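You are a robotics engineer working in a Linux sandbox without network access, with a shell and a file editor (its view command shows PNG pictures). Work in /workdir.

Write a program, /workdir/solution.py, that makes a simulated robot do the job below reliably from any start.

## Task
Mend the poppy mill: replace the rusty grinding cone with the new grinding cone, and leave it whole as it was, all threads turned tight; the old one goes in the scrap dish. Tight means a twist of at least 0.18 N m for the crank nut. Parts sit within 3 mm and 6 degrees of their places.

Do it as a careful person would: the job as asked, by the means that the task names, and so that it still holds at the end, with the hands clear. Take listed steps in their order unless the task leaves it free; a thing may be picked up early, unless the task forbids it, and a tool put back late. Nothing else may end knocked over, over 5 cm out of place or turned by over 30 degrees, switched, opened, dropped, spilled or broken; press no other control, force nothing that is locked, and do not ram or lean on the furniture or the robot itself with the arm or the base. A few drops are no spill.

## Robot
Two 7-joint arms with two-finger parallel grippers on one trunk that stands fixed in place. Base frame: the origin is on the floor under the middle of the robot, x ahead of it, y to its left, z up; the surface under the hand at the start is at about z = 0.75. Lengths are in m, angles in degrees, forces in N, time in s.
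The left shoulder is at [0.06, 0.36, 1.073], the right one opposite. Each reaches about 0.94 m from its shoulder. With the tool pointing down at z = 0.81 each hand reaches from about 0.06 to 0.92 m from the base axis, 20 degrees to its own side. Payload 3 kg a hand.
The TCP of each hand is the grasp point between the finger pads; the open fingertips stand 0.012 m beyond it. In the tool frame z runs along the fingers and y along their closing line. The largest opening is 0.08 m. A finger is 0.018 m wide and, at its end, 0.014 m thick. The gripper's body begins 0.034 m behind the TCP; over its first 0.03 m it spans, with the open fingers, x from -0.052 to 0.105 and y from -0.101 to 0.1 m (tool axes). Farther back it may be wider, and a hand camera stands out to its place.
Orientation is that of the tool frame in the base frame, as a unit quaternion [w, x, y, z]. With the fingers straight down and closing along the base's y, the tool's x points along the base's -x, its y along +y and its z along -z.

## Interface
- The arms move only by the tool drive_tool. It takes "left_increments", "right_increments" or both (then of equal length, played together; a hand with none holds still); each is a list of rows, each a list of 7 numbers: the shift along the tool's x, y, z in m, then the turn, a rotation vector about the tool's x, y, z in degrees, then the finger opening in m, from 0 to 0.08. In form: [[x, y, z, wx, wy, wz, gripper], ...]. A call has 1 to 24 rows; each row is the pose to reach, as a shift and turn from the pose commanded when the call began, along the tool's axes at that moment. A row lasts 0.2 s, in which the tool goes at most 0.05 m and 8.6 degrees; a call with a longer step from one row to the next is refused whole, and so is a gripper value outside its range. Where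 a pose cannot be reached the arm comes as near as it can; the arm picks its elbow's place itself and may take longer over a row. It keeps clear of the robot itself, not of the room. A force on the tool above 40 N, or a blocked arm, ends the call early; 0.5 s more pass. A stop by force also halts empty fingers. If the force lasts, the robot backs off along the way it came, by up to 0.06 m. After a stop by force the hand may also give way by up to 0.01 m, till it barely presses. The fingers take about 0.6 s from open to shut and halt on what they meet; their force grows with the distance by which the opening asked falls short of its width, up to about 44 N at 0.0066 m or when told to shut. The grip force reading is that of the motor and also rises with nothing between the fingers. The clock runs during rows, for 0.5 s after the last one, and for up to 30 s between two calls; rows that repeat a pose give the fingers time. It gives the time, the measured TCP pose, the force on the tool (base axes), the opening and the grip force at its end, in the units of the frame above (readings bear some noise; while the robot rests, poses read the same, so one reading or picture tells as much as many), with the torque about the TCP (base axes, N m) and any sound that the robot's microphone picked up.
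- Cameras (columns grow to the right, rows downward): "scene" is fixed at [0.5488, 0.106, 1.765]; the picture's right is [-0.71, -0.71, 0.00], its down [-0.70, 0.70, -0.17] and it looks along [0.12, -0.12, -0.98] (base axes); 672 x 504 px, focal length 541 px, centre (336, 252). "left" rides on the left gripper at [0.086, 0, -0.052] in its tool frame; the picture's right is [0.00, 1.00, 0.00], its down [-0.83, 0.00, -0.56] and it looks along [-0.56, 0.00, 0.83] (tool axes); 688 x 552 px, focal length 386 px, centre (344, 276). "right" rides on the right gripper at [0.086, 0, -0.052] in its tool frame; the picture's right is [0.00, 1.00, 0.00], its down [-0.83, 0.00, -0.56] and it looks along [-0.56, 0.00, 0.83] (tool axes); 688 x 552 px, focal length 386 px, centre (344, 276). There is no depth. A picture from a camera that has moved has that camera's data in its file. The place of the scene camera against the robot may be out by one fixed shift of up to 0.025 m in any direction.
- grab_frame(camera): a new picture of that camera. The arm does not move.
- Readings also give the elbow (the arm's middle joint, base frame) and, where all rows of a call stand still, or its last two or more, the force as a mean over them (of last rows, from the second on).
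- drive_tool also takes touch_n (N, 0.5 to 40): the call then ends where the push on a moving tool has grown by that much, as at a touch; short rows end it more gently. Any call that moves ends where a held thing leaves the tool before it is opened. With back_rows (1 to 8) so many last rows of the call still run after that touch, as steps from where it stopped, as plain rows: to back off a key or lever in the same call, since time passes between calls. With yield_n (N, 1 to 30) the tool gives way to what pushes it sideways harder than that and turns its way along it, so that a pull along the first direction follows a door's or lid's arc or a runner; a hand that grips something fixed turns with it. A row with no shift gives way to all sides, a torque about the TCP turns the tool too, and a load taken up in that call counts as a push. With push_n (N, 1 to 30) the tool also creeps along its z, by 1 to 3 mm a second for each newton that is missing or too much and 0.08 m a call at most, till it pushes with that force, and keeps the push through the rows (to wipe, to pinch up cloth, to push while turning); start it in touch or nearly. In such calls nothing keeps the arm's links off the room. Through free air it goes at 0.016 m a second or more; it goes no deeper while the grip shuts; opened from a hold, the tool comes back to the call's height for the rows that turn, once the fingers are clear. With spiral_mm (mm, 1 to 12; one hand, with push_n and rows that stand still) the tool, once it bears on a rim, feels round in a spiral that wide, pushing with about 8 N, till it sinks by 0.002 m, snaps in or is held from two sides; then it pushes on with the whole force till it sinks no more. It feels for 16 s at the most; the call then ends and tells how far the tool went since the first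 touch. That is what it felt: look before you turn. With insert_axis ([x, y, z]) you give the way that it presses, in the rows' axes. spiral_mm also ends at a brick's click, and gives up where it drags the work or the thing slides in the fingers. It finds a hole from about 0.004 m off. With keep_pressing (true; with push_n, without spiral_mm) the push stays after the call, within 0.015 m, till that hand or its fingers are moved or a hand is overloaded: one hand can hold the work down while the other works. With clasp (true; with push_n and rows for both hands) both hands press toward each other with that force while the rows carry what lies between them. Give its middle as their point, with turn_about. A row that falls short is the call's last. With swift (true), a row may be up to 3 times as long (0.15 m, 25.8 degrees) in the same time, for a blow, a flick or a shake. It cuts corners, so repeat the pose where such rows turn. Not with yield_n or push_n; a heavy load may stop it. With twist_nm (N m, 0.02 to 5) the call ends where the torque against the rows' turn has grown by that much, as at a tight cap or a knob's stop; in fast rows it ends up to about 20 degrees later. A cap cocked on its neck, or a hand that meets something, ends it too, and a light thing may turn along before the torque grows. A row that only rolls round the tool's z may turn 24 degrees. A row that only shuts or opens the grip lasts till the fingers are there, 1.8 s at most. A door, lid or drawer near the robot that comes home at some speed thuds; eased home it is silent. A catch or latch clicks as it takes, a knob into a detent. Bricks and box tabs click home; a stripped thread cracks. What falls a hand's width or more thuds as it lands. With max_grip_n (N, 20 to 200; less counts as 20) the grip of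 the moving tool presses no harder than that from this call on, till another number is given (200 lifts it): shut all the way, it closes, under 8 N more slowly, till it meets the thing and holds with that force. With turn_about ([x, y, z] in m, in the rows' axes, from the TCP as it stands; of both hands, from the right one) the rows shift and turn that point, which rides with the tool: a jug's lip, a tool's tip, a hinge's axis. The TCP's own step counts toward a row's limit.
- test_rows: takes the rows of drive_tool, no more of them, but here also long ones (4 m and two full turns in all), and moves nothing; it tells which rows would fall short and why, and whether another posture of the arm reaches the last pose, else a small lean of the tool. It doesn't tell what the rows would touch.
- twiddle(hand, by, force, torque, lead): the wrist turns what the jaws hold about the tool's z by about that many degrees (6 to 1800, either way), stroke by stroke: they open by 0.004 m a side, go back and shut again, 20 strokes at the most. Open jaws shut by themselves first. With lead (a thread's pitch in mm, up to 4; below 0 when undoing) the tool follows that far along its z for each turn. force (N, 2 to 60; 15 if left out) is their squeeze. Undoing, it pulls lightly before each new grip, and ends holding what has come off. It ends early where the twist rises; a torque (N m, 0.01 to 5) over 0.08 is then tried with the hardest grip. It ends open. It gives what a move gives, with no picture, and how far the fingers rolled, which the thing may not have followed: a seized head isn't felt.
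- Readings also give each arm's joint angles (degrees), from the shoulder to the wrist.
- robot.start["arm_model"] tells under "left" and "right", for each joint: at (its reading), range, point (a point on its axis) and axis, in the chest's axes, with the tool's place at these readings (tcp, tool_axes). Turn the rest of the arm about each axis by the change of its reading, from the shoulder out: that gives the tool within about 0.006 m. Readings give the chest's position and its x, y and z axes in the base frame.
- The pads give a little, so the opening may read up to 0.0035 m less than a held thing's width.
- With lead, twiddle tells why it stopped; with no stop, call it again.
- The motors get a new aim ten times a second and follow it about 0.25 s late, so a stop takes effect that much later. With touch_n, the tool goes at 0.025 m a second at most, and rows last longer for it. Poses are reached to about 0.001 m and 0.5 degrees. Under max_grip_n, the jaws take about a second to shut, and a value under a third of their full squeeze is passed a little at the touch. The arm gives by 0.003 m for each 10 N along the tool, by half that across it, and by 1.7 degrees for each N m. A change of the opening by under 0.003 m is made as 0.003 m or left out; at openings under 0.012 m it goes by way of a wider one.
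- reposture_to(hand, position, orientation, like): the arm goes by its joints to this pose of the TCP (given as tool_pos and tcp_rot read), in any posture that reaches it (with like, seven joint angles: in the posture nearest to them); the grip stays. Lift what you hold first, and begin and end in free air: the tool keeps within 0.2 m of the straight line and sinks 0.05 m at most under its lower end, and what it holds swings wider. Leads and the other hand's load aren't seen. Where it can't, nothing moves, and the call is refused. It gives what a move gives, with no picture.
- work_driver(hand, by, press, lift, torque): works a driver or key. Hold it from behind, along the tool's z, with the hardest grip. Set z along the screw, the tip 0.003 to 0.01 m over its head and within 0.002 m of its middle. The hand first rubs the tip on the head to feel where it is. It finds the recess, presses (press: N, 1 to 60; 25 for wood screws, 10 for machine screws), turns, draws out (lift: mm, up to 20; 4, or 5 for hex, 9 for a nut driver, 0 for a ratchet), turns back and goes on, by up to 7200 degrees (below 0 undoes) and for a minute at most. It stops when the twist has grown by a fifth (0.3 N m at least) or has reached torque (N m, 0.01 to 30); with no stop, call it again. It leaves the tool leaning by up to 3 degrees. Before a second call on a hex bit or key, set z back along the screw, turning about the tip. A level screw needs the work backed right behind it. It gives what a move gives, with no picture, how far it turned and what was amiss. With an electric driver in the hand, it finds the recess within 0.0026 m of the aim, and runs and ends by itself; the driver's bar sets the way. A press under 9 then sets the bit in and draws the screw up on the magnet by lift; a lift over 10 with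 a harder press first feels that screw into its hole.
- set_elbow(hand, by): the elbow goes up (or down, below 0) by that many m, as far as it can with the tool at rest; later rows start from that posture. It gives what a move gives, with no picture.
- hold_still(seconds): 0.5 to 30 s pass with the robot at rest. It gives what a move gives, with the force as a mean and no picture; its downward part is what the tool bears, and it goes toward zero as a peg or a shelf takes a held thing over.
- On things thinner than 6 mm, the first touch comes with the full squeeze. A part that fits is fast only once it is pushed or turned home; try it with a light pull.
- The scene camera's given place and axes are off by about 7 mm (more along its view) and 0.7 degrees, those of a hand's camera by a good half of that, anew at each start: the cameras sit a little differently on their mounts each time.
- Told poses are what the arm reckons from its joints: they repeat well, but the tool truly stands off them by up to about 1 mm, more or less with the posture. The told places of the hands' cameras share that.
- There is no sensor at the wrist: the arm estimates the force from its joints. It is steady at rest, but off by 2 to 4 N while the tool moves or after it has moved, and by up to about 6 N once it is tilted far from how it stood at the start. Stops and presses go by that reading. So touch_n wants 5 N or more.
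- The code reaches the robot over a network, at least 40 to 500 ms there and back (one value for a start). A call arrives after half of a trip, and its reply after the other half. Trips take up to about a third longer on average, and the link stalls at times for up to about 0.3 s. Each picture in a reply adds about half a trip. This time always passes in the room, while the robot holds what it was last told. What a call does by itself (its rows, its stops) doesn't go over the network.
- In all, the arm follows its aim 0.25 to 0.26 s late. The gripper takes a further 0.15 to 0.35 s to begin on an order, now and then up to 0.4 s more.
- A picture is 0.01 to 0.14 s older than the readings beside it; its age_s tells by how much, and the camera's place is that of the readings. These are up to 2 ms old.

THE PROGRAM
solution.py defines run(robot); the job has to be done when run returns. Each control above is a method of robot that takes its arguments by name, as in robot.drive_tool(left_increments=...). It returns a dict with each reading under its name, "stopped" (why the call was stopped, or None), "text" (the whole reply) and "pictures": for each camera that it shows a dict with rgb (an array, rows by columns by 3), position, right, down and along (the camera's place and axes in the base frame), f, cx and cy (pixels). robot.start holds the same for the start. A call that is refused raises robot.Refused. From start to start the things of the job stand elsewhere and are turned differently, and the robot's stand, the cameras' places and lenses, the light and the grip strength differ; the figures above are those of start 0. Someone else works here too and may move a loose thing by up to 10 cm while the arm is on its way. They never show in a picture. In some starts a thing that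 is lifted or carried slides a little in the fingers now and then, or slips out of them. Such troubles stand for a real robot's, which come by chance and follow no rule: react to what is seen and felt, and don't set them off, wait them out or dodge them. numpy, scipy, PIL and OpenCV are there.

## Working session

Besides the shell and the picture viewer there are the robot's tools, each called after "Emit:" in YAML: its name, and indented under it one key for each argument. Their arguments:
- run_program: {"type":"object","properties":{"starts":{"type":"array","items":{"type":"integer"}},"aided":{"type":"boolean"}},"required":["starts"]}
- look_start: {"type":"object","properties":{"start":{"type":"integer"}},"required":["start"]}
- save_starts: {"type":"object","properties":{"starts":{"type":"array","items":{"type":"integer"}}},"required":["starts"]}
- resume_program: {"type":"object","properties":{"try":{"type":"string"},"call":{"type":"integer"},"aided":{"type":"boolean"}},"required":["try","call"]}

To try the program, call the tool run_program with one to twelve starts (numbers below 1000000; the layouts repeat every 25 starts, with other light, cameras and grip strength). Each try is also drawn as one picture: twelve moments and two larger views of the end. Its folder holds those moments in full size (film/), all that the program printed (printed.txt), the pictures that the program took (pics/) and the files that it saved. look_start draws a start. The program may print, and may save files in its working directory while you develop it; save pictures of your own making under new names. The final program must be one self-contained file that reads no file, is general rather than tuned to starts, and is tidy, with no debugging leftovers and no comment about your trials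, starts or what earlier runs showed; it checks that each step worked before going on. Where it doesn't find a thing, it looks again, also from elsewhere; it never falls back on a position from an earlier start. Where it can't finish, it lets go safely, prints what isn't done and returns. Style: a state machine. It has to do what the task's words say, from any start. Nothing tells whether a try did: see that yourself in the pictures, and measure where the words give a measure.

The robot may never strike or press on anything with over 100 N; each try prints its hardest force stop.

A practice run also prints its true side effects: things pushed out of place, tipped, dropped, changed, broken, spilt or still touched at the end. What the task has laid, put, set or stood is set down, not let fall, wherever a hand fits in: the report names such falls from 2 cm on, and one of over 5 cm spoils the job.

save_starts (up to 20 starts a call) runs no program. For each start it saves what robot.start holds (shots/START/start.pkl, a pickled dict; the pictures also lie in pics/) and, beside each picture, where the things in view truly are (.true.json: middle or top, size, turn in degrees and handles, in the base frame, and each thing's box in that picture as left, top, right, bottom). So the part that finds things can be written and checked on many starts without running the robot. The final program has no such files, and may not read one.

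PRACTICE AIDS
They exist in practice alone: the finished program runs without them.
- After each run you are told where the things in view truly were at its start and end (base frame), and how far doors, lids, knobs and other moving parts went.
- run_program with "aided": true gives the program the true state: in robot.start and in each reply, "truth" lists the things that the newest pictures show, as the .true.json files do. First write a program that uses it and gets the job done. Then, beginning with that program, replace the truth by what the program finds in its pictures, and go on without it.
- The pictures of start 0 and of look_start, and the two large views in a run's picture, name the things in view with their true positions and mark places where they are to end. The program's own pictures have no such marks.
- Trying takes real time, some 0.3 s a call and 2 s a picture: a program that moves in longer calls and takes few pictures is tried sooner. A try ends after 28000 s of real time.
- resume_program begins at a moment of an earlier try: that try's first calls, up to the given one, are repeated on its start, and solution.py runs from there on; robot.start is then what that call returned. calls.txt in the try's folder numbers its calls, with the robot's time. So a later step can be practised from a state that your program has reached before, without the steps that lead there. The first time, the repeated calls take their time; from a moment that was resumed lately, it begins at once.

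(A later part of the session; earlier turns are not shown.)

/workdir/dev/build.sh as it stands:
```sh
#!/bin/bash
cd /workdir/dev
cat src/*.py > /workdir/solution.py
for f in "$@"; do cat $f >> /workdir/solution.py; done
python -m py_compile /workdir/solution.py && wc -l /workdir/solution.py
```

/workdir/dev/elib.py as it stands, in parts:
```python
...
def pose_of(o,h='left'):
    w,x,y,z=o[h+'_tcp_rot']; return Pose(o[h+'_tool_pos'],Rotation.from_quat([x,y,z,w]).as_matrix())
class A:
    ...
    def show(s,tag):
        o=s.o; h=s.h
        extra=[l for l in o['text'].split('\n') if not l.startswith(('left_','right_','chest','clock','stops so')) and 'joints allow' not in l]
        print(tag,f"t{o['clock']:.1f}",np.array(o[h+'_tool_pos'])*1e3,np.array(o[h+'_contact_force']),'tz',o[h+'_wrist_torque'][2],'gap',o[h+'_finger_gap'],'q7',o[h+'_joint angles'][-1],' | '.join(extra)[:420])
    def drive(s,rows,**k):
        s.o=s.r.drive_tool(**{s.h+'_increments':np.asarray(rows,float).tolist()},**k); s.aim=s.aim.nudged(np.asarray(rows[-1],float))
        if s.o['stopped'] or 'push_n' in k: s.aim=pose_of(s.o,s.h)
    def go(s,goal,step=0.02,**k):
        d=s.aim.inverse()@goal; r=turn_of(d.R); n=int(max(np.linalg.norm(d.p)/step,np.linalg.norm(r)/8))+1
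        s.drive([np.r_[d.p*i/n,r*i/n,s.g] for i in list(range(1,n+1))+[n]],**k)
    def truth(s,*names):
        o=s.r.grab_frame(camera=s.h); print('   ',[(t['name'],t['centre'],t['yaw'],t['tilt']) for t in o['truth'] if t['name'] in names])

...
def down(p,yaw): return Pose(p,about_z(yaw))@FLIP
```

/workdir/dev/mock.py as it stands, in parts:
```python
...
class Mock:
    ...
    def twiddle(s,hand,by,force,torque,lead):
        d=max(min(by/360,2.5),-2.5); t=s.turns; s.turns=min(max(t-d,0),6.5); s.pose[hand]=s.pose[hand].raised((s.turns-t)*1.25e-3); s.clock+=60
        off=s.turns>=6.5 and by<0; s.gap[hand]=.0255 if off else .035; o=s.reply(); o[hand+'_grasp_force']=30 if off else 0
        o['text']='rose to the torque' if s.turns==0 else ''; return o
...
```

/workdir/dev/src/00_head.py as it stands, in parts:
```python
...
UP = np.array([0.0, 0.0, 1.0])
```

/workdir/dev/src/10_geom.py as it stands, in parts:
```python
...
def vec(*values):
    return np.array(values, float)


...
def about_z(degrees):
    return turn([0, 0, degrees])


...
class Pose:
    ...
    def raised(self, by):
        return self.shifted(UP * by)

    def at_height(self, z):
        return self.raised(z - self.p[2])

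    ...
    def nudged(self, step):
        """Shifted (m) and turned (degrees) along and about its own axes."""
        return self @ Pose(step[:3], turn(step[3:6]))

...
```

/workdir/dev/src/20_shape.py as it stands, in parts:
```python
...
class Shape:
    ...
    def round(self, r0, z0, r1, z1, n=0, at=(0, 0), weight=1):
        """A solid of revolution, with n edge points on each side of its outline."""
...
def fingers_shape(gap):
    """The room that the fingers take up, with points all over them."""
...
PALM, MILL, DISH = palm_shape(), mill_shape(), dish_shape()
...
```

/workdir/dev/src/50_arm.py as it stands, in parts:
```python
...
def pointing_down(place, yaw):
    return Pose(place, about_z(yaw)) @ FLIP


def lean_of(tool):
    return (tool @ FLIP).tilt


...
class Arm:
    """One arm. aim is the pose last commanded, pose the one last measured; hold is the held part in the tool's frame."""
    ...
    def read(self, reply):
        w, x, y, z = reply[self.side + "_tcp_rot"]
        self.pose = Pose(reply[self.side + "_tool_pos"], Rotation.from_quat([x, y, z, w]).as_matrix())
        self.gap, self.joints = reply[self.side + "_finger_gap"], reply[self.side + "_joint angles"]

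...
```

Emit:
resume_program:
  try: "017_start0"
  call: 162
  aided: true

```text
start 0: the program ran to its end; ended at 647 s after 28 calls; force stops 0; side effects: none; picture: runs/019_start0/film.png
truly, at the start (base frame, m): grinding cone middle [0.633, -0.185, 0.784], turned 134.0 degrees; bearing bridge middle [0.765, 0.02, 0.871], turned -90.0 degrees; mill crank middle [0.765, -0.022, 0.897], turned -90.0 degrees; crank nut middle [0.765, 0.02, 0.898], turned -90.0 degrees; rusty grinding cone middle [0.765, 0.02, 0.844], turned -90.0 degrees; dish top [0.71, 0.225, 0.766], turned -90.0 degrees; scrap dish middle [0.71, 0.225, 0.771], turned -90.0 degrees; poppy mill middle [0.765, 0.02, 0.832], turned -90.0 degrees
truly, at the end (base frame, m): grinding cone middle [0.765, 0.019, 0.844], turned 147.0 degrees; bearing bridge middle [0.765, 0.02, 0.871], turned -90.0 degrees; mill crank middle [0.778, -0.02, 0.897], turned -72.0 degrees; crank nut middle [0.765, 0.02, 0.898], turned -119.0 degrees; rusty grinding cone middle [0.709, 0.227, 0.788], turned -90.0 degrees; dish top [0.71, 0.225, 0.766], turned -90.0 degrees; poppy mill middle [0.765, 0.02, 0.832], turned -90.0 degrees; mill work board middle [0.795, 0.02, 0.756], turned -90.0 degrees; scrap dish middle [0.71, 0.225, 0.771], turned -90.0 degrees; mill leaflet middle [1.085, 0.02, 0.883], turned -90.0 degrees
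] [-1.1  0.5 -1.9] tz 0.01 gap 0.0243 q7 -84.3 
y-76 t618.0 [768.2  -8.8 909.6] [-2.1 -2.1 -1.7] tz 0.02 gap 0.0243 q7 -87.8 
    [('mill crank', [0.778, -0.02, 0.897], -72.0, 0), ('crank nut', [0.765, 0.02, 0.898], -119.0, 0), ('poppy mill', [0.765, 0.02, 0.832], -90.0, 0)]
y-80 t619.8 [763.5  -6.6 908.6] [-3.5 -3.  -1.7] tz -0.02 gap 0.0243 q7 -91.2 
    [('mill crank', [0.778, -0.02, 0.897], -72.0, 0), ('crank nut', [0.765, 0.02, 0.898], -119.0, 0), ('poppy mill', [0.765, 0.02, 0.832], -90.0, 0)]
y-85 t621.8 [757.7  -1.6 908.5] [-0.9 -0.4 -2.3] tz -0.04 gap 0.0243 q7 -95.8 
    [('mill crank', [0.778, -0.02, 0.897], -72.0, 0), ('crank nut', [0.765, 0.02, 0.898], -119.0, 0), ('poppy mill', [0.765, 0.02, 0.832], -90.0, 0)]
y-90.5 t623.8 [751.2   3.4 908.4] [-1.1  0.2 -1.1] tz -0.1 gap 0.0243 q7 -100.6 
    [('mill crank', [0.778, -0.02, 0.897], -72.0, 0), ('crank nut', [0.765, 0.02, 0.898], -119.0, 0), ('poppy mill', [0.765, 0.02, 0.832], -90.0, 0)]
y-85 t625.9 [757.8  -2.1 908.4] [-1.4 -0.9  0. ] tz -0.01 gap 0.0243 q7 -95.9 
    [('mill crank', [0.778, -0.02, 0.897], -72.0, 0), ('crank nut', [0.765, 0.02, 0.898], -119.0, 0), ('poppy mill', [0.765, 0.02, 0.832], -90.0, 0)]
y-80 t627.9 [762.9  -5.8 909.2] [-4.3 -0.9  1. ] tz -0.02 gap 0.0247 q7 -91.2 
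    [('mill crank', [0.778, -0.02, 0.897], -72.0, 0), ('crank nut', [0.765, 0.02, 0.898], -119.0, 0), ('poppy mill', [0.765, 0.02, 0.832], -90.0, 0)]
y-90.5 t630.7 [751.    3.3 908.9] [-0.3 -1.5 -0.3] tz -0.11 gap 0.0243 q7 -100.7 
    [('mill crank', [0.778, -0.02, 0.897], -72.0, 0), ('crank nut', [0.765, 0.02, 0.898], -119.0, 0), ('poppy mill', [0.765, 0.02, 0.832], -90.0, 0)]
    [('mill crank', [0.778, -0.02, 0.897], -72.0, 0), ('crank nut', [0.765, 0.02, 0.898], -119.0, 0), ('poppy mill', [0.765, 0.02, 0.832], -90.0, 0)]
round nut t640.0 [807.1  63.8 905.5] [-1.4  0.   0. ] tz 0.08 gap 0.0407 q7 -45.0 
tw-60 t643.7 [807.   63.9 905.4] [-1.6 -0.1 -0.1] tz -0.11 gap 0.0 q7 -44.5 fingers rolled: 0.0 | strokes: 0 | stopped: the jaws are shut, and hold nothing
    [('mill crank', [0.778, -0.02, 0.897], -72.0, 0), ('crank nut', [0.765, 0.02, 0.898], -119.0, 0), ('poppy mill', [0.765, 0.02, 0.832], -90.0, 0)]
tw200 t646.2 [807.   63.9 905.4] [-1.6 -0.1  0. ] tz -0.11 gap 0.0 q7 -44.5 fingers rolled: 0.0 | strokes: 0 | stopped: the jaws are shut, and hold nothing
    [('mill crank', [0.778, -0.02, 0.897], -72.0, 0), ('crank nut', [0.765, 0.02, 0.898], -119.0, 0), ('poppy mill', [0.765, 0.02, 0.832], -90.0, 0)]
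```

Emit:
resume_program:
  try: "017_start0"
  call: 161
  aided: true

```text
start 0: the program ran to its end; ended at 647 s after 28 calls; force stops 0; side effects: none; picture: runs/020_start0/film.png
truly, at the start (base frame, m): grinding cone middle [0.633, -0.185, 0.784], turned 134.0 degrees; bearing bridge middle [0.765, 0.02, 0.871], turned -90.0 degrees; mill crank middle [0.765, -0.022, 0.897], turned -90.0 degrees; crank nut middle [0.765, 0.02, 0.898], turned -90.0 degrees; rusty grinding cone middle [0.765, 0.02, 0.844], turned -90.0 degrees; dish top [0.71, 0.225, 0.766], turned -90.0 degrees; scrap dish middle [0.71, 0.225, 0.771], turned -90.0 degrees; poppy mill middle [0.765, 0.02, 0.832], turned -90.0 degrees
truly, at the end (base frame, m): grinding cone middle [0.765, 0.019, 0.844], turned 147.0 degrees; bearing bridge middle [0.765, 0.02, 0.871], turned -90.0 degrees; mill crank middle [0.778, -0.02, 0.897], turned -72.0 degrees; crank nut middle [0.765, 0.02, 0.898], turned -119.0 degrees; rusty grinding cone middle [0.709, 0.227, 0.788], turned -90.0 degrees; dish top [0.71, 0.225, 0.766], turned -90.0 degrees; poppy mill middle [0.765, 0.02, 0.832], turned -90.0 degrees; mill work board middle [0.795, 0.02, 0.756], turned -90.0 degrees; scrap dish middle [0.71, 0.225, 0.771], turned -90.0 degrees; mill leaflet middle [1.085, 0.02, 0.883], turned -90.0 degrees
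.4] [-1.5  0.1 -2.2] tz 0.08 gap 0.0243 q7 -84.3 
y-76 t617.9 [768.2  -8.7 909.4] [-2.1 -2.  -1.6] tz -0.06 gap 0.0243 q7 -87.6 
    [('mill crank', [0.778, -0.02, 0.897], -72.0, 0), ('crank nut', [0.765, 0.02, 0.898], -119.0, 0), ('poppy mill', [0.765, 0.02, 0.832], -90.0, 0)]
y-80 t619.8 [763.5  -6.6 908.6] [-3.5 -2.5 -1.7] tz -0.03 gap 0.0243 q7 -91.5 
    [('mill crank', [0.778, -0.02, 0.897], -72.0, 0), ('crank nut', [0.765, 0.02, 0.898], -119.0, 0), ('poppy mill', [0.765, 0.02, 0.832], -90.0, 0)]
y-85 t621.8 [757.8  -1.7 908.6] [-1.1 -0.7 -2.4] tz -0.05 gap 0.0243 q7 -96.0 
    [('mill crank', [0.778, -0.02, 0.897], -72.0, 0), ('crank nut', [0.765, 0.02, 0.898], -119.0, 0), ('poppy mill', [0.765, 0.02, 0.832], -90.0, 0)]
y-90.5 t623.8 [751.7   2.9 909. ] [-1.1 -0.1 -1.4] tz 0.06 gap 0.0243 q7 -101.1 
    [('mill crank', [0.778, -0.02, 0.897], -72.0, 0), ('crank nut', [0.765, 0.02, 0.898], -119.0, 0), ('poppy mill', [0.765, 0.02, 0.832], -90.0, 0)]
y-85 t625.9 [757.6  -1.7 908.9] [-1.7 -0.9 -0.1] tz -0.02 gap 0.0243 q7 -96.1 
    [('mill crank', [0.778, -0.02, 0.897], -72.0, 0), ('crank nut', [0.765, 0.02, 0.898], -119.0, 0), ('poppy mill', [0.765, 0.02, 0.832], -90.0, 0)]
y-80 t627.9 [763.3  -6.2 909. ] [-4.5 -1.3  1.3] tz -0.1 gap 0.0247 q7 -91.1 
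    [('mill crank', [0.778, -0.02, 0.897], -72.0, 0), ('crank nut', [0.765, 0.02, 0.898], -119.0, 0), ('poppy mill', [0.765, 0.02, 0.832], -90.0, 0)]
y-90.5 t630.7 [751.5   3.3 909.1] [-0.2 -1.5 -0.4] tz -0.13 gap 0.0243 q7 -100.8 
    [('mill crank', [0.778, -0.02, 0.897], -72.0, 0), ('crank nut', [0.765, 0.02, 0.898], -119.0, 0), ('poppy mill', [0.765, 0.02, 0.832], -90.0, 0)]
    [('mill crank', [0.778, -0.02, 0.897], -72.0, 0), ('crank nut', [0.765, 0.02, 0.898], -119.0, 0), ('poppy mill', [0.765, 0.02, 0.832], -90.0, 0)]
round nut t640.0 [806.6  63.7 905.3] [-1.3 -0.9 -0.7] tz 0.16 gap 0.0407 q7 -44.6 
tw-60 t643.7 [806.6  63.7 905.3] [-1.3 -0.8 -0.8] tz 0.15 gap 0.0 q7 -44.6 fingers rolled: 0.0 | strokes: 0 | stopped: the jaws are shut, and hold nothing
    [('mill crank', [0.778, -0.02, 0.897], -72.0, 0), ('crank nut', [0.765, 0.02, 0.898], -119.0, 0), ('poppy mill', [0.765, 0.02, 0.832], -90.0, 0)]
tw200 t646.2 [806.6  63.7 905.3] [-1.3 -0.8 -0.7] tz 0.15 gap 0.0 q7 -44.6 fingers rolled: 0.0 | strokes: 0 | stopped: the jaws are shut, and hold nothing
    [('mill crank', [0.778, -0.02, 0.897], -72.0, 0), ('crank nut', [0.765, 0.02, 0.898], -119.0, 0), ('poppy mill', [0.765, 0.02, 0.832], -90.0, 0)]
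```

```bash
cd /workdir/runs; head -8 020_start0/printed.txt | cut -c1-300; head -8 019_start0/printed.txt | cut -c1-300
```

```text
over t611.2 [773.4 -10.6 958.6] [-2.4 -0.4 -0.7] tz -0.2 gap 0.0395 q7 -84.4 left hand out of reach, approached as far as the arm can: row 4 (row 4: the arm is stretched; short by 0.005 m and 3.0 degrees)
    [('mill crank', [0.778, -0.02, 0.897], -72.0, 0), ('crank nut', [0.765, 0.02, 0.898], -119.0, 0), ('poppy mill', [0.765, 0.02, 0.832], -90.0, 0)]
down t615.0 [773.1 -11.1 909.3] [-1.3  0.2 -2.3] tz 0.06 gap 0.0395 q7 -84.3 
cage t616.4 [773.1 -11.2 909.4] [-1.5  0.1 -2.2] tz 0.08 gap 0.0243 q7 -84.3 
y-76 t617.9 [768.2  -8.7 909.4] [-2.1 -2.  -1.6] tz -0.06 gap 0.0243 q7 -87.6 
    [('mill crank', [0.778, -0.02, 0.897], -72.0, 0), ('crank nut', [0.765, 0.02, 0.898], -119.0, 0), ('poppy mill', [0.765, 0.02, 0.832], -90.0, 0)]
y-80 t619.8 [763.5  -6.6 908.6] [-3.5 -2.5 -1.7] tz -0.03 gap 0.0243 q7 -91.5 
    [('mill crank', [0.778, -0.02, 0.897], -72.0, 0), ('crank nut', [0.765, 0.02, 0.898], -119.0, 0), ('poppy mill', [0.765, 0.02, 0.832], -90.0, 0)]
over t611.3 [772.8 -11.3 958.7] [-2.3 -0.7 -0.5] tz -0.15 gap 0.0395 q7 -83.9 left hand out of reach, approached as far as the arm can: row 4 (row 4: the arm is stretched; short by 0.005 m and 3.0 degrees)
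    [('mill crank', [0.778, -0.02, 0.897], -72.0, 0), ('crank nut', [0.765, 0.02, 0.898], -119.0, 0), ('poppy mill', [0.765, 0.02, 0.832], -90.0, 0)]
down t615.2 [773.6 -10.9 909.3] [-1.   0.5 -1.9] tz 0.01 gap 0.0395 q7 -84.3 
cage t616.5 [773.6 -10.9 909.2] [-1.1  0.5 -1.9] tz 0.01 gap 0.0243 q7 -84.3 
y-76 t618.0 [768.2  -8.8 909.6] [-2.1 -2.1 -1.7] tz 0.02 gap 0.0243 q7 -87.8 
    [('mill crank', [0.778, -0.02, 0.897], -72.0, 0), ('crank nut', [0.765, 0.02, 0.898], -119.0, 0), ('poppy mill', [0.765, 0.02, 0.832], -90.0, 0)]
y-80 t619.8 [763.5  -6.6 908.6] [-3.5 -3.  -1.7] tz -0.02 gap 0.0243 q7 -91.2 
    [('mill crank', [0.778, -0.02, 0.897], -72.0, 0), ('crank nut', [0.765, 0.02, 0.898], -119.0, 0), ('poppy mill', [0.765, 0.02, 0.832], -90.0, 0)]
```

```bash
cd /workdir/dev; sed -i "s/if s.o\['stopped'\] or 'push_n' in k: s.aim/if s.o['stopped'] or 'push_n' in k or 'out of reach' in s.o['text']: s.aim/" elib.py; cat > e12.py <<'E'


def run(robot):
    a=A(robot,'right'); names=('mill crank','crank nut','poppy mill')
    m=vec(.765,-.080,.908)
    def at(yaw,dz=0): return down(m+about_z(yaw)@vec(.082,0,0)+UP*dz,yaw+180)
    def push(ys):
        a.g=.04; a.go(a.aim.at_height(.96)); a.go(at(ys[0],.05),.03); a.show('over')
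        a.go(at(ys[0]),.004,touch_n=10); a.g=.0245; a.drive([[0]*6+[a.g]]); a.show('cage')
        for y in ys[1:]:
            a.go(at(y),.002,touch_n=12); a.show(f'y{y}'); a.truth(*names)
        a.g=.04; a.drive([[0]*6+[a.g]]); a.go(a.aim.raised(.05))
    def nut(bys):
        a.go(down(m.copy()+UP*.05,25)); a.go(down(m-UP*.004,25),.004,touch_n=10)
        for by in bys:
            a.o=robot.twiddle(hand='right',by=by,force=25,torque=.28 if by>0 else 1.0,lead=1.25*np.sign(by)); a.show(f'tw{by}'); a.truth(*names)
        a.aim=pose_of(a.o,'right')
    push([-90,-94,-100,-95,-90]); nut([-120]); push([-90,-94,-100]); nut([300]); push([-100,-95,-89.5]); nut([-60,200])
E
./build.sh elib.py e12.py
```

```text
1615 /workdir/solution.py
```

Emit:
run_program:
  starts: [1]
  aided: true

```text
start 1: the program ran to its end; ended at 134 s after 48 calls; force stops 0; side effects: none; picture: runs/021_start1/film.png
truly, at the start (base frame, m): grinding cone middle [0.695, -0.246, 0.784], turned -116.0 degrees; bearing bridge middle [0.765, -0.08, 0.871], turned -90.0 degrees; mill crank middle [0.765, -0.122, 0.897], turned -90.0 degrees; crank nut middle [0.765, -0.08, 0.898], turned -90.0 degrees; rusty grinding cone middle [0.765, -0.08, 0.844], turned -90.0 degrees; dish top [0.71, 0.125, 0.766], turned -90.0 degrees; scrap dish middle [0.71, 0.125, 0.771], turned -90.0 degrees; poppy mill middle [0.765, -0.08, 0.832], turned -90.0 degrees; mill work board middle [0.795, -0.08, 0.756], turned -90.0 degrees
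truly, at the end (base frame, m): grinding cone middle [0.695, -0.246, 0.784], turned -116.0 degrees; bearing bridge middle [0.766, -0.081, 0.871], turned -89.0 degrees; mill crank middle [0.76, -0.122, 0.897], turned -99.0 degrees; crank nut middle [0.766, -0.081, 0.898], turned -96.0 degrees; rusty grinding cone middle [0.766, -0.081, 0.844], turned -89.0 degrees; dish top [0.71, 0.125, 0.766], turned -90.0 degrees; poppy mill middle [0.766, -0.081, 0.832], turned -89.0 degrees; mill work board middle [0.795, -0.08, 0.756], turned -90.0 degrees; scrap dish middle [0.71, 0.125, 0.771], turned -90.0 degrees; mill leaflet middle [1.077, -0.066, 0.883], turned -91.0 degrees
over t44.3 [ 765.  -162.3  958.2] [-0.2  1.1 -0.4] tz 0.28 gap 0.0406 q7 -68.3 
cage t49.2 [ 765.2 -162.5  908. ] [-0.2 -0.4  1.2] tz 0.13 gap 0.0244 q7 -67.9 
y-94 t50.7 [ 759.4 -162.3  907.9] [-2.1  1.4 -1.4] tz 0.05 gap 0.0244 q7 -64.1 
    [('mill crank', [0.763, -0.122, 0.897], -94.0, 0), ('crank nut', [0.765, -0.08, 0.898], 33.0, 0), ('poppy mill', [0.765, -0.08, 0.832], -90.0, 0)]
y-100 t53.0 [ 750.8 -160.8  908.2] [-0.9  1.9  0.4] tz 0.14 gap 0.0244 q7 -57.8 
    [('mill crank', [0.758, -0.121, 0.897], -100.0, 0), ('crank nut', [0.765, -0.08, 0.898], 33.0, 0), ('poppy mill', [0.765, -0.08, 0.832], -90.0, 0)]
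tw300 t89.4 [764.9 -79.6 904.1] [-2.8  1.9 -1.2] tz 0.05 gap 0.0424 q7 -71.5 fingers rolled: 153.0 | strokes: 4 | stopped: the twist at the wrist rose to the torque asked for
    [('mill crank', [0.758, -0.121, 0.897], -100.0, 0), ('crank nut', [0.765, -0.08, 0.898], -103.0, 0), ('poppy mill', [0.765, -0.08, 0.832], -90.0, 0)]
over t93.0 [ 750.9 -161.4  957.9] [-1.7  1.4  1.1] tz 0.08 gap 0.0395 q7 -58.3 
cage t98.0 [ 750.6 -161.2  908.1] [1.1 0.9 0.1] tz 0.03 gap 0.0247 q7 -57.7 
y-95 t99.7 [ 752.8 -159.9  907.9] [-1.8 -1.  -0.3] tz 0.09 gap 0.0244 q7 -61.3 stopped in row 5 (right hand): the force on the tool changed by as much as was asked; the commanded pose now lies on the row's line, as far along as the tool got
    [('mill crank', [0.759, -0.121, 0.897], -100.0, 0), ('crank nut', [0.765, -0.081, 0.898], -102.0, 0), ('poppy mill', [0.765, -0.081, 0.832], -90.0, 0)]
y-89.5 t101.7 [ 754.1 -159.9  907.9] [-1.2 -0.3 -0.2] tz 0.01 gap 0.0244 q7 -63.5 stopped in row 4 (right hand): the force on the tool changed by as much as was asked; the commanded pose now lies on the row's line, as far along as the tool got
    [('mill crank', [0.76, -0.122, 0.897], -99.0, 0), ('crank nut', [0.766, -0.081, 0.898], -102.0, 0), ('poppy mill', [0.766, -0.081, 0.832], -89.0, 0)]
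tw-60 t118.4 [764.9 -82.5 904.4] [-0.7 -0.4  0. ] tz 0.14 gap 0.0429 q7 -57.6 fingers rolled: -60.0 | strokes: 1
    [('mill crank', [0.76, -0.122, 0.897], -99.0, 0), ('crank nut', [0.766, -0.081, 0.898], -74.0, 0), ('poppy mill', [0.766, -0.081, 0.832], -89.0, 0)]
tw200 t133.8 [765.8 -82.  904.3] [-0.9  0.  -0.4] tz -0.02 gap 0.0395 q7 -35.4 fingers rolled: 12.0 | strokes: 2 | stopped: the twist at the wrist rose to the torque asked for
    [('mill crank', [0.76, -0.122, 0.897], -99.0, 0), ('crank nut', [0.766, -0.081, 0.898], -96.0, 0), ('poppy mill', [0.766, -0.081, 0.832], -89.0, 0)]
```

```bash
cd /workdir/runs; cat 021_start1/printed.txt | cut -c1-260 | sed "s/'mill crank'/C/; s/'crank nut'/N/; s/'poppy mill'/M/"
```

```text
over t5.4 [ 764.9 -162.   957.7] [-1.1  0.6  0.2] tz 0.16 gap 0.04 q7 -68.6 
cage t10.3 [ 765.  -162.   907.5] [-0.5 -0.4 -0.4] tz 0.13 gap 0.0239 q7 -68.5 
y-94 t11.9 [ 761.  -161.9  907.7] [ 4.7  2.6 -1.9] tz -0.01 gap 0.0247 q7 -64.5 
    [(C, [0.763, -0.122, 0.897], -92.0, 0), (N, [0.765, -0.08, 0.898], -92.0, 0), (M, [0.765, -0.08, 0.832], -90.0, 0)]
y-100 t14.2 [ 753.3 -161.1  907.8] [ 7.3  1.9 -0.2] tz 0.23 gap 0.0247 q7 -58.5 
    [(C, [0.759, -0.121, 0.897], -98.0, 0), (N, [0.765, -0.08, 0.898], -98.0, 0), (M, [0.765, -0.08, 0.832], -90.0, 0)]
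y-95 t16.4 [ 755.4 -161.4  907.5] [-9.8  1.4  2. ] tz 0.03 gap 0.025 q7 -63.2 
    [(C, [0.76, -0.121, 0.897], -97.0, 0), (N, [0.765, -0.08, 0.898], -97.0, 0), (M, [0.765, -0.08, 0.832], -90.0, 0)]
y-90 t18.5 [ 763.1 -161.7  907.4] [-8.   0.9  1.1] tz 0.2 gap 0.0247 q7 -68.5 
    [(C, [0.764, -0.122, 0.897], -92.0, 0), (N, [0.765, -0.08, 0.898], -92.0, 0), (M, [0.765, -0.08, 0.832], -90.0, 0)]
tw-120 t40.0 [764.9 -80.2 904.5] [-0.5 -0.4 -0.1] tz 0.18 gap 0.0406 q7 -114.2 fingers rolled: -120.0 | strokes: 2
    [(C, [0.764, -0.122, 0.897], -92.0, 0), (N, [0.765, -0.08, 0.898], 33.0, 0), (M, [0.765, -0.08, 0.832], -90.0, 0)]
over t44.3 [ 765.  -162.3  958.2] [-0.2  1.1 -0.4] tz 0.28 gap 0.0406 q7 -68.3 
cage t49.2 [ 765.2 -162.5  908. ] [-0.2 -0.4  1.2] tz 0.13 gap 0.0244 q7 -67.9 
y-94 t50.7 [ 759.4 -162.3  907.9] [-2.1  1.4 -1.4] tz 0.05 gap 0.0244 q7 -64.1 
    [(C, [0.763, -0.122, 0.897], -94.0, 0), (N, [0.765, -0.08, 0.898], 33.0, 0), (M, [0.765, -0.08, 0.832], -90.0, 0)]
y-100 t53.0 [ 750.8 -160.8  908.2] [-0.9  1.9  0.4] tz 0.14 gap 0.0244 q7 -57.8 
    [(C, [0.758, -0.121, 0.897], -100.0, 0), (N, [0.765, -0.08, 0.898], 33.0, 0), (M, [0.765, -0.08, 0.832], -90.0, 0)]
tw300 t89.4 [764.9 -79.6 904.1] [-2.8  1.9 -1.2] tz 0.05 gap 0.0424 q7 -71.5 fingers rolled: 153.0 | strokes: 4 | stopped: the twist at the wrist rose to the torque asked for
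    [(C, [0.758, -0.121, 0.897], -100.0, 0), (N, [0.765, -0.08, 0.898], -103.0, 0), (M, [0.765, -0.08, 0.832], -90.0, 0)]
over t93.0 [ 750.9 -161.4  957.9] [-1.7  1.4  1.1] tz 0.08 gap 0.0395 q7 -58.3 
cage t98.0 [ 750.6 -161.2  908.1] [1.1 0.9 0.1] tz 0.03 gap 0.0247 q7 -57.7 
y-95 t99.7 [ 752.8 -159.9  907.9] [-1.8 -1.  -0.3] tz 0.09 gap 0.0244 q7 -61.3 stopped in row 5 (right hand): the force on the tool changed by as much as was asked; the commanded pose now lies on the row's line, as far along as the tool got
    [(C, [0.759, -0.121, 0.897], -100.0, 0), (N, [0.765, -0.081, 0.898], -102.0, 0), (M, [0.765, -0.081, 0.832], -90.0, 0)]
y-89.5 t101.7 [ 754.1 -159.9  907.9] [-1.2 -0.3 -0.2] tz 0.01 gap 0.0244 q7 -63.5 stopped in row 4 (right hand): the force on the tool changed by as much as was asked; the commanded pose now lies on the row's line, as far along as the tool got
    [(C, [0.76, -0.122, 0.897], -99.0, 0), (N, [0.766, -0.081, 0.898], -102.0, 0), (M, [0.766, -0.081, 0.832], -89.0, 0)]
tw-60 t118.4 [764.9 -82.5 904.4] [-0.7 -0.4  0. ] tz 0.14 gap 0.0429 q7 -57.6 fingers rolled: -60.0 | strokes: 1
    [(C, [0.76, -0.122, 0.897], -99.0, 0), (N, [0.766, -0.081, 0.898], -74.0, 0), (M, [0.766, -0.081, 0.832], -89.0, 0)]
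tw200 t133.8 [765.8 -82.  904.3] [-0.9  0.  -0.4] tz -0.02 gap 0.0395 q7 -35.4 fingers rolled: 12.0 | strokes: 2 | stopped: the twist at the wrist rose to the torque asked for
    [(C, [0.76, -0.122, 0.897], -99.0, 0), (N, [0.766, -0.081, 0.898], -96.0, 0), (M, [0.766, -0.081, 0.832], -89.0, 0)]
```

```bash
cd /workdir/runs; grep -E -B3 -A12 "MISHAP" 017_start1/log.txt | cut -c1-250 | sed -E 's/ f\[[^]]*\]//; s/ q \[[^]]*\]//' | head -70; grep -hE "push_n|TOUCH|MISHAP|STATE fit" 017_start{0,8,11}/log.txt | sed -E "s/ f\[[^]]*\]//; s/ q \[[^]]*\]//; s/\{'push_n[^}]*\}/SPIRAL/" | cut -c1-230 | head -60
```

```text
[111 361] STATE fit bearing bridge
[112 363]    r 4r [  -0.4   -1.6 -145. ] [-0.  0.  0.] g0  -> [534.2 -40.8 792.2] tz0.02 gap0.0 gf31.8 row 1: the held thing left the tool 
[112 363] STATE after_slip bearing bridge
[112 363] MISHAP The bearing bridge slipped out of the fingers.
[113 365]    r 5r [  -0.2   -2.5 -189.7] [-0.  0. -0.] g0  -> [533.7 -41.1 981.9] tz-0.02 gap0.0 gf32.3  
[113 365] STATE search bearing bridge
[113 365] STATE search_at bearing bridge [ 0.5 -0.   0.8]
[114 366]    r 5r [18.1 -9.4 92.1] [ -0.8  -0.1 -29.3] g50  -> [528.2 -61.5 889.6] tz0.17 gap49.9 gf0.0  
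[116 370]    r 12r [-17.4  20.7   0. ] [-0. -0. 80.] g50  -> [513.7 -38.7 889.9] tz-0.02 gap49.9 gf0.0  
[117 370]   spot bearing bridge askew=False q1.00 [546.5 -48.5 750.2] y47.9 t0.4 | q0.65 [545.8 -48.7 751.1] y41.3 t0.8 | q0.61 [546.1 -48.6 750.4] y53.1 t1.2 ERR [0.4 0.5 0.7] true [546. -49. 754.] y-132.0 t0 (11.1s)
[117 370] STATE pick bearing bridge
[118 384]    r 21r [-23.4  -4.8  53.6] [   0.2   -0.3 -163.8] g50  -> [537.2 -45.9 835.8] tz0.28 gap49.9 gf0.0  
[119 387]    r 9r [10.2 -0.7 23. ] [  0.1   0.1 -70.2] g50  -> [546.9 -48.9 813.4] tz0.03 gap49.9 gf0.1  
[120 388]    r 2r [-0. -0.  5.] [-0.  0.  0.] g42  -> [546.5 -48.5 808.5] tz0.19 gap42.1 gf0.0  
[121 388]   recognise bearing bridge q1.00 [546.6 -48.3 749.8] y47.8 t0.1 ERR [0.6 0.7 0.3] true [546. -49. 754.] y-132.0 t0 col[58.1 37.5  7.7] (0.2s)
[122 390]    r 1r [ 0.7 -0.2 10. ] [ 0.2 -0.4  0. ] g42  -> [546.8 -48.3 797.6] tz0.08 gap42.1 gf0.2  
--
[146 428] STATE fit crank
[147 430]    r 4r [  -0.6    0.4 -145. ] [-0.  0.  0.] g0  -> [ 583.9 -171.7  886.7] tz0.03 gap0.0 gf35.1 row 3: the held thing left the tool 
[147 430] STATE after_slip crank
[147 430] MISHAP The crank slipped out of the fingers.
[148 431]    r 3r [ -0.6   0.6 -95.2] [0. 0. 0.] g0  -> [ 583.7 -172.   982.2] tz0.02 gap0.0 gf34.9  
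[148 431] STATE search crank
[148 431] STATE search_at crank [ 0.6 -0.2  0.9]
[149 433]    r 4r [20.8 -5.5 91.8] [  0.3   0.4 -14.2] g50  -> [ 573.1 -190.   890.4] tz0.0 gap49.7 gf0.0  
[151 436]    r 12r [-17.4  20.7   0. ] [-0. -0. 80.] g50  -> [ 564.5 -164.1  890.2] tz0.08 gap49.7 gf0.1  
[152 436]   spot crank askew=False q0.94 [ 600.5 -152.8  750. ] y-132.7 t1.1 | q0.80 [ 562.5 -105.4  794. ] y22.3 t177.6 | q0.78 [ 580.1 -150.3  791.7] y-106.7 t179.6 ERR [ 1.   0.7 -0.5] true [ 571. -184.  771.] y-134.0 t0 (44.3s)
[152 436] STATE pick crank
[153 469]    r 9r [-29.2  23.1  71. ] [  0.7  -0.7 -67.1] g50  -> [ 600.1 -151.9  819.2] tz0.1 gap49.7 gf0.0  
[154 470]    r 2r [ 0.   0.2 10. ] [-0.  0.  0.] g31  -> [ 599.1 -153.1  809. ] tz0.18 gap30.7 gf0.1  
[155 470]   recognise crank q0.91 [ 600.5 -153.7  750.2] y-133.6 t0.5 ERR [ 0.8  0.3 -0.2] true [ 571. -184.  771.] y-134.0 t0 col[83.6 78.5 61. ] (0.3s)
[156 472]    r 1r [ 0.5 -1.1  9.8] [-0.7 -0.3  0.5] g31  -> [ 600.3 -152.9  799.7] tz0.06 gap30.7 gf0.0  
[157 475]    r 9r [ 0. -0. 35.] [ 0. -0. -0.] g31 {'touch_n': 10} -> [ 600.4 -153.2  763.9] tz0.22 gap30.7 gf0.1  
--
[160 477] STATE fit crank
[161 480]    r 4r [  -1.2   -0.6 -145. ] [ 0. -0. -0.] g0  -> [ 600.3 -153.3  905.4] tz0.04 gap0.0 gf34.5 row 4: the held thing left the tool 
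[161 480] STATE after_slip crank
[161 480] MISHAP The crank slipped out of the fingers.
[162 481]    r 2r [ -0.6  -0.6 -76.5] [-0. -0.  0.] g0  -> [ 600.4 -153.7  982.1] tz0.03 gap0.0 gf34.6  
[162 481] STATE search crank
[162 481] STATE search_at crank [ 0.6 -0.2  0.9]
[163 482]    r 4r [21.  -4.6 91.9] [ -0.5   0.4 -14.7] g50  -> [ 589.7 -171.9  889.7] tz0.11 gap50.2 gf0.1  
[165 486]    r 12r [-17.4  20.7   0. ] [-0.  0. 80.] g50  -> [ 579.9 -146.5  889.5] tz0.01 gap50.2 gf0.1  
[166 486]   spot crank askew=False q0.90 [ 623.6 -127.5  762.2] y-130.5 t3.9 | q0.86 [ 564.1 -103.7  795. ] y20.0 t177.2 | q0.82 [ 563.9 -103.7  795.2] y14.5 t176.8 ERR [-0.5  1.4  2.5] true [ 596. -161.  778.] y-129.0 t8 (43.3s)
[166 486] STATE pick crank
[167 519]    r 11r [-30.9  26.1  66. ] [ -3.  -7. -70.] g42  -> [ 617.6 -132.2  823.7] tz0.18 gap42.4 gf0.0  
[168 519]   recognise crank q0.93 [ 624.  -127.5  762.7] y-128.7 t7.6 ERR [ 0.6 -0.6  0.1] true [ 596. -161.  778.] y-129.0 t8 col[73.3 67.6 51.9] (0.2s)
[169 521]    r 1r [ 1.  -1.7  8.5] [-1.5 -0.6 -0.1] g42  -> [ 619.4 -132.6  815.4] tz0.14 gap42.4 gf0.0  
[170 523]    r 9r [ 0. -0. 35.] [-0.  0. -0.] g42 {'touch_n': 10} -> [ 622.2 -129.6  780.7] tz0.22 gap42.4 gf0.0  
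[171 525]    r 1r [0. 0. 0.] [0. 0. 0.] g0  -> [ 622.2 -129.7  780.9] tz0.24 gap21.3 gf44.6  
[24 230]    l 7r [ 0.  0. 12.] [-0.  0. -0.] g0 {'touch_n': 6} -> [576.5  38.2 762.9] tz-0.04 gap25.5 gf43.2 row 7: TOUCH 
[25 232]    l 3r [0.  0.  4.4] [-0.  0. -0.] g0 {'touch_n': 6} -> [576.3  38.5 762.9] tz-0.07 gap25.5 gf43.2 row 3: TOUCH 
[41 256]    l 7r [-0.  0. 12.] [-0. -0.  0.] g0 {'touch_n': 6} -> [574.4 220.4 763.4] tz0.14 gap21.3 gf44.3 row 7: TOUCH 
[42 257]    l 3r [-0.   0.   4.7] [-0. -0.  0.] g0 {'touch_n': 6} -> [574.5 220.4 763.4] tz0.09 gap21.3 gf44.1 row 3: TOUCH 
[59 283]    l 7r [-0.  0. 12.] [-0. -0.  0.] g0 {'touch_n': 6} -> [534.2 -20.9 762.4] tz-0.14 gap21.7 gf44.2 row 6: TOUCH 
[60 284]    l 4r [-0.   0.   6.7] [-0. -0.  0.] g0 {'touch_n': 6} -> [534.2 -20.8 762.4] tz-0.2 gap21.7 gf43.9 row 3: TOUCH 
[90 331] STATE fit new grinding cone
[109 360] STATE fit bearing bridge
[127 386] STATE fit crank
[133 396]    l 12r [ 0.1 -0.  34.5] [-0. -0. -0.] g0 {'touch_n': 6} -> [765.4  19.3 901.8] tz0.11 gap21.3 gf43.9 row 9: TOUCH 
[134 401]    l 2r [0. 0. 0.] [0. 0. 0.] g0 SPIRAL -> [764.8  19.  888.8] tz0.07 gap21.3 gf44.4 row 2: it sank and bears again, or is held from two sides ['the left tool went since the first touch: [-0.0008, -0.0007, -0.013]']
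[145 416] STATE fit crank nut
[151 424]    l 5r [ 0.1  0.  12.3] [-0. -0.  0.] g0 {'touch_n': 6} -> [765.5  17.9 915.6] tz-0.04 gap25.5 gf43.8 row 5: TOUCH 
[152 430]    l 2r [0. 0. 0.] [0. 0. 0.] g0 SPIRAL -> [764.9  19.1 911.5] tz0.05 gap25.5 gf43.8 row 2: it sank and bears again, or is held from two sides ['the left tool went since the first touch: [-0.0006, 0.0009, -0.0041]']
[41 263]    l 7r [ 0.  0. 12.] [-0.  0. -0.] g0 {'touch_n': 6} -> [624.1 301.1 764.6] tz0.12 gap21.3 gf39.0 row 7: TOUCH 
[42 265]    l 3r [0.  0.  4.8] [-0.  0. -0.] g0 {'touch_n': 6} -> [624.  301.2 764.5] tz0.02 gap21.3 gf39.2 row 3: TOUCH 
[60 295]    l 7r [-0.   0.1 12. ] [-0.  0.  0.] g0 {'touch_n': 6} -> [584.2  79.1 761.8] tz0.2 gap21.7 gf39.5 row 5: TOUCH 
[61 296]    l 4r [-0.   0.   7.3] [-0.  0.  0.] g0 {'touch_n': 6} -> [584.1  79.1 761.8] tz0.02 gap21.7 gf38.6 row 3: TOUCH 
[79 330]    l 7r [-0. -0. 12.] [-0. -0.  0.] g0 {'touch_n': 6} -> [756.7 325.2 811.7] tz0.05 gap16.4 gf38.9 row 7: TOUCH 
[80 332]    l 3r [-0.  -0.   4.3] [-0. -0.  0.] g0 {'touch_n': 6} -> [756.4 325.  811.6] tz0.05 gap16.4 gf38.9 row 3: TOUCH 
[92 353] STATE fit new grinding cone
[98 364]    r 7r [-0.1  0.1 12. ] [0. 0. 0.] g0 {'touch_n': 6} -> [545.7 201.3 789.6] tz0.1 gap16.4 gf38.9 row 7: TOUCH 
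[99 365]    r 4r [-0.  0.  6.] [0. 0. 0.] g0 {'touch_n': 6} -> [545.2 201.2 789.6] tz0.12 gap16.4 gf38.9 row 4: TOUCH 
[111 387] STATE fit new grinding cone
[130 420] STATE fit bearing bridge
[148 450] STATE fit crank
[165 479] STATE fit crank nut
[171 489]    l 5r [ 0.1  0.  13.4] [-0. -0. -0.] g0 {'touch_n': 6} -> [815.6 119.4 913. ] tz0.07 gap26.9 gf39.7 row 5: TOUCH 
[172 493]    l 2r [0. 0. 0.] [0. 0. 0.] g0 SPIRAL -> [815.1 119.6 910.3] tz0.07 gap27.3 gf38.9 row 2: it sank and bears again, or is held from two sides ['the left tool went since the first touch: [-0.0007, 0.0005, -0.0037]']
[25 222]    r 7r [ 0.3 -0.  12. ] [0. 0. 0.] g0 {'touch_n': 6} -> [575.7 -98.7 765.1] tz-0.02 gap25.4 gf37.4 row 7: TOUCH 
[26 224]    r 3r [ 0.1 -0.   5.2] [0. 0. 0.] g0 {'touch_n': 6} -> [575.9 -98.5 765.1] tz-0.01 gap25.4 gf37.4 row 3: TOUCH 
[42 249]    r 7r [ 0.1 -0.1 12. ] [0. 0. 0.] g0 {'touch_n': 6} -> [575.   62.1 764.2] tz0.13 gap21.5 gf38.4 row 7: TOUCH 
[43 250]    r 3r [ 0.  -0.   4.6] [0. 0. 0.] g0 {'touch_n': 6} -> [575.1  62.1 764.2] tz0.11 gap21.5 gf38.7 row 3: TOUCH 
[60 276]    r 7r [ 0. -0. 12.] [0. 0. 0.] g0 {'touch_n': 6} -> [ 534.7 -159.2  762.8] tz-0.09 gap21.6 gf38.1 row 7: TOUCH 
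[61 278]    r 3r [ 0.  -0.   4.3] [0. 0. 0.] g0 {'touch_n': 6} -> [ 534.3 -159.3  762.8] tz-0.01 gap21.6 gf38.0 row 3: TOUCH 
[92 325] STATE fit new grinding cone
[111 356] STATE fit bearing bridge
[117 366]    r 15r [-0.2 -0.1 43.8] [ 0.  0. -0.] g0 {'touch_n': 6} -> [765.4 -80.1 903.4] tz0.02 gap21.6 gf37.6 row 10: TOUCH 
[118 371]    r 2r [0. 0. 0.] [0. 0. 0.] g0 SPIRAL -> [765.1 -78.8 881.4] tz0.02 gap21.6 gf37.9 row 2: it sank and bears again, or is held from two sides ['the right tool went since the first touch: [-0.0005, 0.0011, -0.022]']
[130 386] STATE fit crank
[147 412] STATE fit crank nut
[153 421]    r 5r [ 0.1 -0.  13. ] [ 0.  0. -0.] g0 {'touch_n': 6} -> [765.4 -79.3 915.1] tz0.07 gap27.1 gf37.7 row 5: TOUCH 
[154 425]    r 2r [0. 0. 0.] [0. 0. 0.] g0 SPIRAL -> [765.5 -79.4 912. ] tz0.02 gap27.0 gf38.4 row 2: it sank and bears again, or is held from two sides ['the right tool went since the first touch: [0.0, 0.0, 0.0]']
```

```bash
cd /workdir/dev; cat > e13.py <<'E'


def run(robot):
    arm=Arm(robot,'right'); p=vec(.55,-.27,.86)
    def probe(yaw,rot,z0,g=.03):
        tool=pointing_down(p,yaw).nudged(vec(0,0,0,*rot))
        try:
            arm.go(tool,opening=g); arm.go(tool.at_height(.75+z0),0.02)
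            arm.go(tool.at_height(.745),.003,touch_n=6); o=robot.hold_still(seconds=.5); arm.read(o)
            low=lambda sh:(arm.pose(sh.points)[:,2].min()-.75)*1e3
            print(yaw,rot,g,f"z {arm.pose.p[2]*1e3-750:.1f} lean {lean_of(arm.pose):.1f} model palm {low(PALM):.1f} tips {low(fingers_shape(g)):.1f}",o['right_contact_force'],o['right_wrist_torque'],[round(q) for q in o['right_joint angles']])
            arm.go(arm.aim.at_height(.86))
        except Blocked: print(yaw,rot,'blocked',np.round(arm.joints)); arm.go(arm.aim.at_height(.88))
    probe(0,(0,0,0),.03); probe(0,(0,0,0),.03,0.0)
    for a,z in ((20,.03),(30,.045),(40,.06),(55,.085)):
        probe(0,(0,-a,0),z)
    for a,z in ((20,.03),(35,.05),(50,.075)): probe(90,(a,0,0),z)
    for a,z in ((30,.03),(45,.035),(55,.045),(65,.055),(78,.07)): probe(175,(0,a,0),z)
E
./build.sh e13.py
```

```text
1593 /workdir/solution.py
```

Emit:
run_program:
  starts: [0]
  aided: true

```text
start 0: the program ran to its end; ended at 70 s after 48 calls; force stops 0; side effects: none; picture: runs/022_start0/film.png
truly, at the start (base frame, m): grinding cone middle [0.633, -0.185, 0.784], turned 134.0 degrees; bearing bridge middle [0.765, 0.02, 0.871], turned -90.0 degrees; mill crank middle [0.765, -0.022, 0.897], turned -90.0 degrees; crank nut middle [0.765, 0.02, 0.898], turned -90.0 degrees; rusty grinding cone middle [0.765, 0.02, 0.844], turned -90.0 degrees; dish top [0.71, 0.225, 0.766], turned -90.0 degrees; scrap dish middle [0.71, 0.225, 0.771], turned -90.0 degrees; poppy mill middle [0.765, 0.02, 0.832], turned -90.0 degrees
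truly, at the end (base frame, m): grinding cone middle [0.633, -0.185, 0.784], turned 134.0 degrees; bearing bridge middle [0.765, 0.02, 0.871], turned -90.0 degrees; mill crank middle [0.765, -0.022, 0.897], turned -90.0 degrees; crank nut middle [0.765, 0.02, 0.898], turned -90.0 degrees; rusty grinding cone middle [0.765, 0.02, 0.844], turned -90.0 degrees; dish top [0.71, 0.225, 0.766], turned -90.0 degrees; scrap dish middle [0.71, 0.225, 0.771], turned -90.0 degrees; poppy mill middle [0.765, 0.02, 0.832], turned -90.0 degrees; mill work board middle [0.795, 0.02, 0.756], turned -90.0 degrees
0 (0, 0, 0) 0.03 z 12.3 lean 0.0 model palm 46.3 tips 0.3 [-0.7, 1.7, -0.2] [-0.29, -0.07, -0.07] [8, 28, 2, 135, -3, 17, 12]
0 (0, 0, 0) 0.0 z 12.3 lean 0.0 model palm 46.3 tips 0.3 [1.0, 0.8, 0.1] [-0.18, -0.05, 0.06] [8, 28, 2, 135, -3, 17, 12]
0 (0, -20, 0) 0.03 z 14.8 lean 19.9 model palm 10.9 tips 0.4 [0.2, 1.7, -0.5] [-0.41, -0.08, 0.13] [25, 31, -17, 144, -20, -15, 32]
0 (0, -30, 0) 0.03 z 15.4 lean 30.1 model palm -8.0 tips 0.5 [2.2, 2.1, -0.9] [-0.32, 0.08, 0.13] [44, 40, -34, 146, -20, -32, 42]
0 (0, -40, 0) blocked [ 47.  24. -34. 155.   0. -33.  21.]
0 (0, -55, 0) blocked [ 50.  21. -35. 156.   2. -32.  18.]
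90 (20, 0, 0) 0.03 z 21.8 lean 20.1 model palm 18.9 tips 0.5 [0.7, 1.7, -0.2] [-0.26, -0.08, 0.06] [30, 31, -25, 142, -39, -14, -40]
90 (35, 0, 0) blocked [ 36.  30. -23. 151.   0. -33. -70.]
90 (50, 0, 0) blocked [ 50.  22. -35. 156.   2. -32. -72.]
175 (0, 30, 0) 0.03 z 15.2 lean 30.3 model palm 18.2 tips 0.3 [0.5, 1.8, -1.2] [-0.25, -0.09, 0.13] [52, 44, -43, 145, -26, -31, -123]
175 (0, 45, 0) blocked [  65.   31.  -52.  155.   -9.  -33. -140.]
175 (0, 55, 0) blocked [  69.   29.  -55.  156.   -7.  -32. -142.]
175 (0, 65, 0) blocked [  66.   27.  -51.  156.   -0.  -33. -149.]
175 (0, 78, 0) blocked [  66.   27.  -51.  156.   -0.  -33. -149.]
```

```bash
cd /workdir/runs; cat 022_start0/printed.txt | cut -c1-260
```

```text
0 (0, 0, 0) 0.03 z 12.3 lean 0.0 model palm 46.3 tips 0.3 [-0.7, 1.7, -0.2] [-0.29, -0.07, -0.07] [8, 28, 2, 135, -3, 17, 12]
0 (0, 0, 0) 0.0 z 12.3 lean 0.0 model palm 46.3 tips 0.3 [1.0, 0.8, 0.1] [-0.18, -0.05, 0.06] [8, 28, 2, 135, -3, 17, 12]
0 (0, -20, 0) 0.03 z 14.8 lean 19.9 model palm 10.9 tips 0.4 [0.2, 1.7, -0.5] [-0.41, -0.08, 0.13] [25, 31, -17, 144, -20, -15, 32]
0 (0, -30, 0) 0.03 z 15.4 lean 30.1 model palm -8.0 tips 0.5 [2.2, 2.1, -0.9] [-0.32, 0.08, 0.13] [44, 40, -34, 146, -20, -32, 42]
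0 (0, -40, 0) blocked [ 47.  24. -34. 155.   0. -33.  21.]
0 (0, -55, 0) blocked [ 50.  21. -35. 156.   2. -32.  18.]
90 (20, 0, 0) 0.03 z 21.8 lean 20.1 model palm 18.9 tips 0.5 [0.7, 1.7, -0.2] [-0.26, -0.08, 0.06] [30, 31, -25, 142, -39, -14, -40]
90 (35, 0, 0) blocked [ 36.  30. -23. 151.   0. -33. -70.]
90 (50, 0, 0) blocked [ 50.  22. -35. 156.   2. -32. -72.]
175 (0, 30, 0) 0.03 z 15.2 lean 30.3 model palm 18.2 tips 0.3 [0.5, 1.8, -1.2] [-0.25, -0.09, 0.13] [52, 44, -43, 145, -26, -31, -123]
175 (0, 45, 0) blocked [  65.   31.  -52.  155.   -9.  -33. -140.]
175 (0, 55, 0) blocked [  69.   29.  -55.  156.   -7.  -32. -142.]
175 (0, 65, 0) blocked [  66.   27.  -51.  156.   -0.  -33. -149.]
175 (0, 78, 0) blocked [  66.   27.  -51.  156.   -0.  -33. -149.]
```

```bash
cd /workdir/dev; python - <<'E'
s=open('e13.py').read(); s=s[:s.index('    probe(0,(0,0,0),.03)')]
s+='''    for a,z in ((40,.03),(50,.035),(58,.045),(66,.055),(76,.07)): probe(0,(0,a,0),z)
    for a,z in ((30,.04),(40,.06),(55,.08)): probe(90,(-a,0,0),z)
    for a,z in ((35,.05),(42,.06),(50,.075)): probe(175,(0,-a,0),z)
    for a,z in ((40,.03),(55,.045)): probe(90,(0,a,0),z)
    for a,z in ((40,.03),(55,.045)): probe(-70,(0,a,0),z)
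'''
open('e13.py','w').write(s)
E
./build.sh e13.py
```

```text
1593 /workdir/solution.py
```

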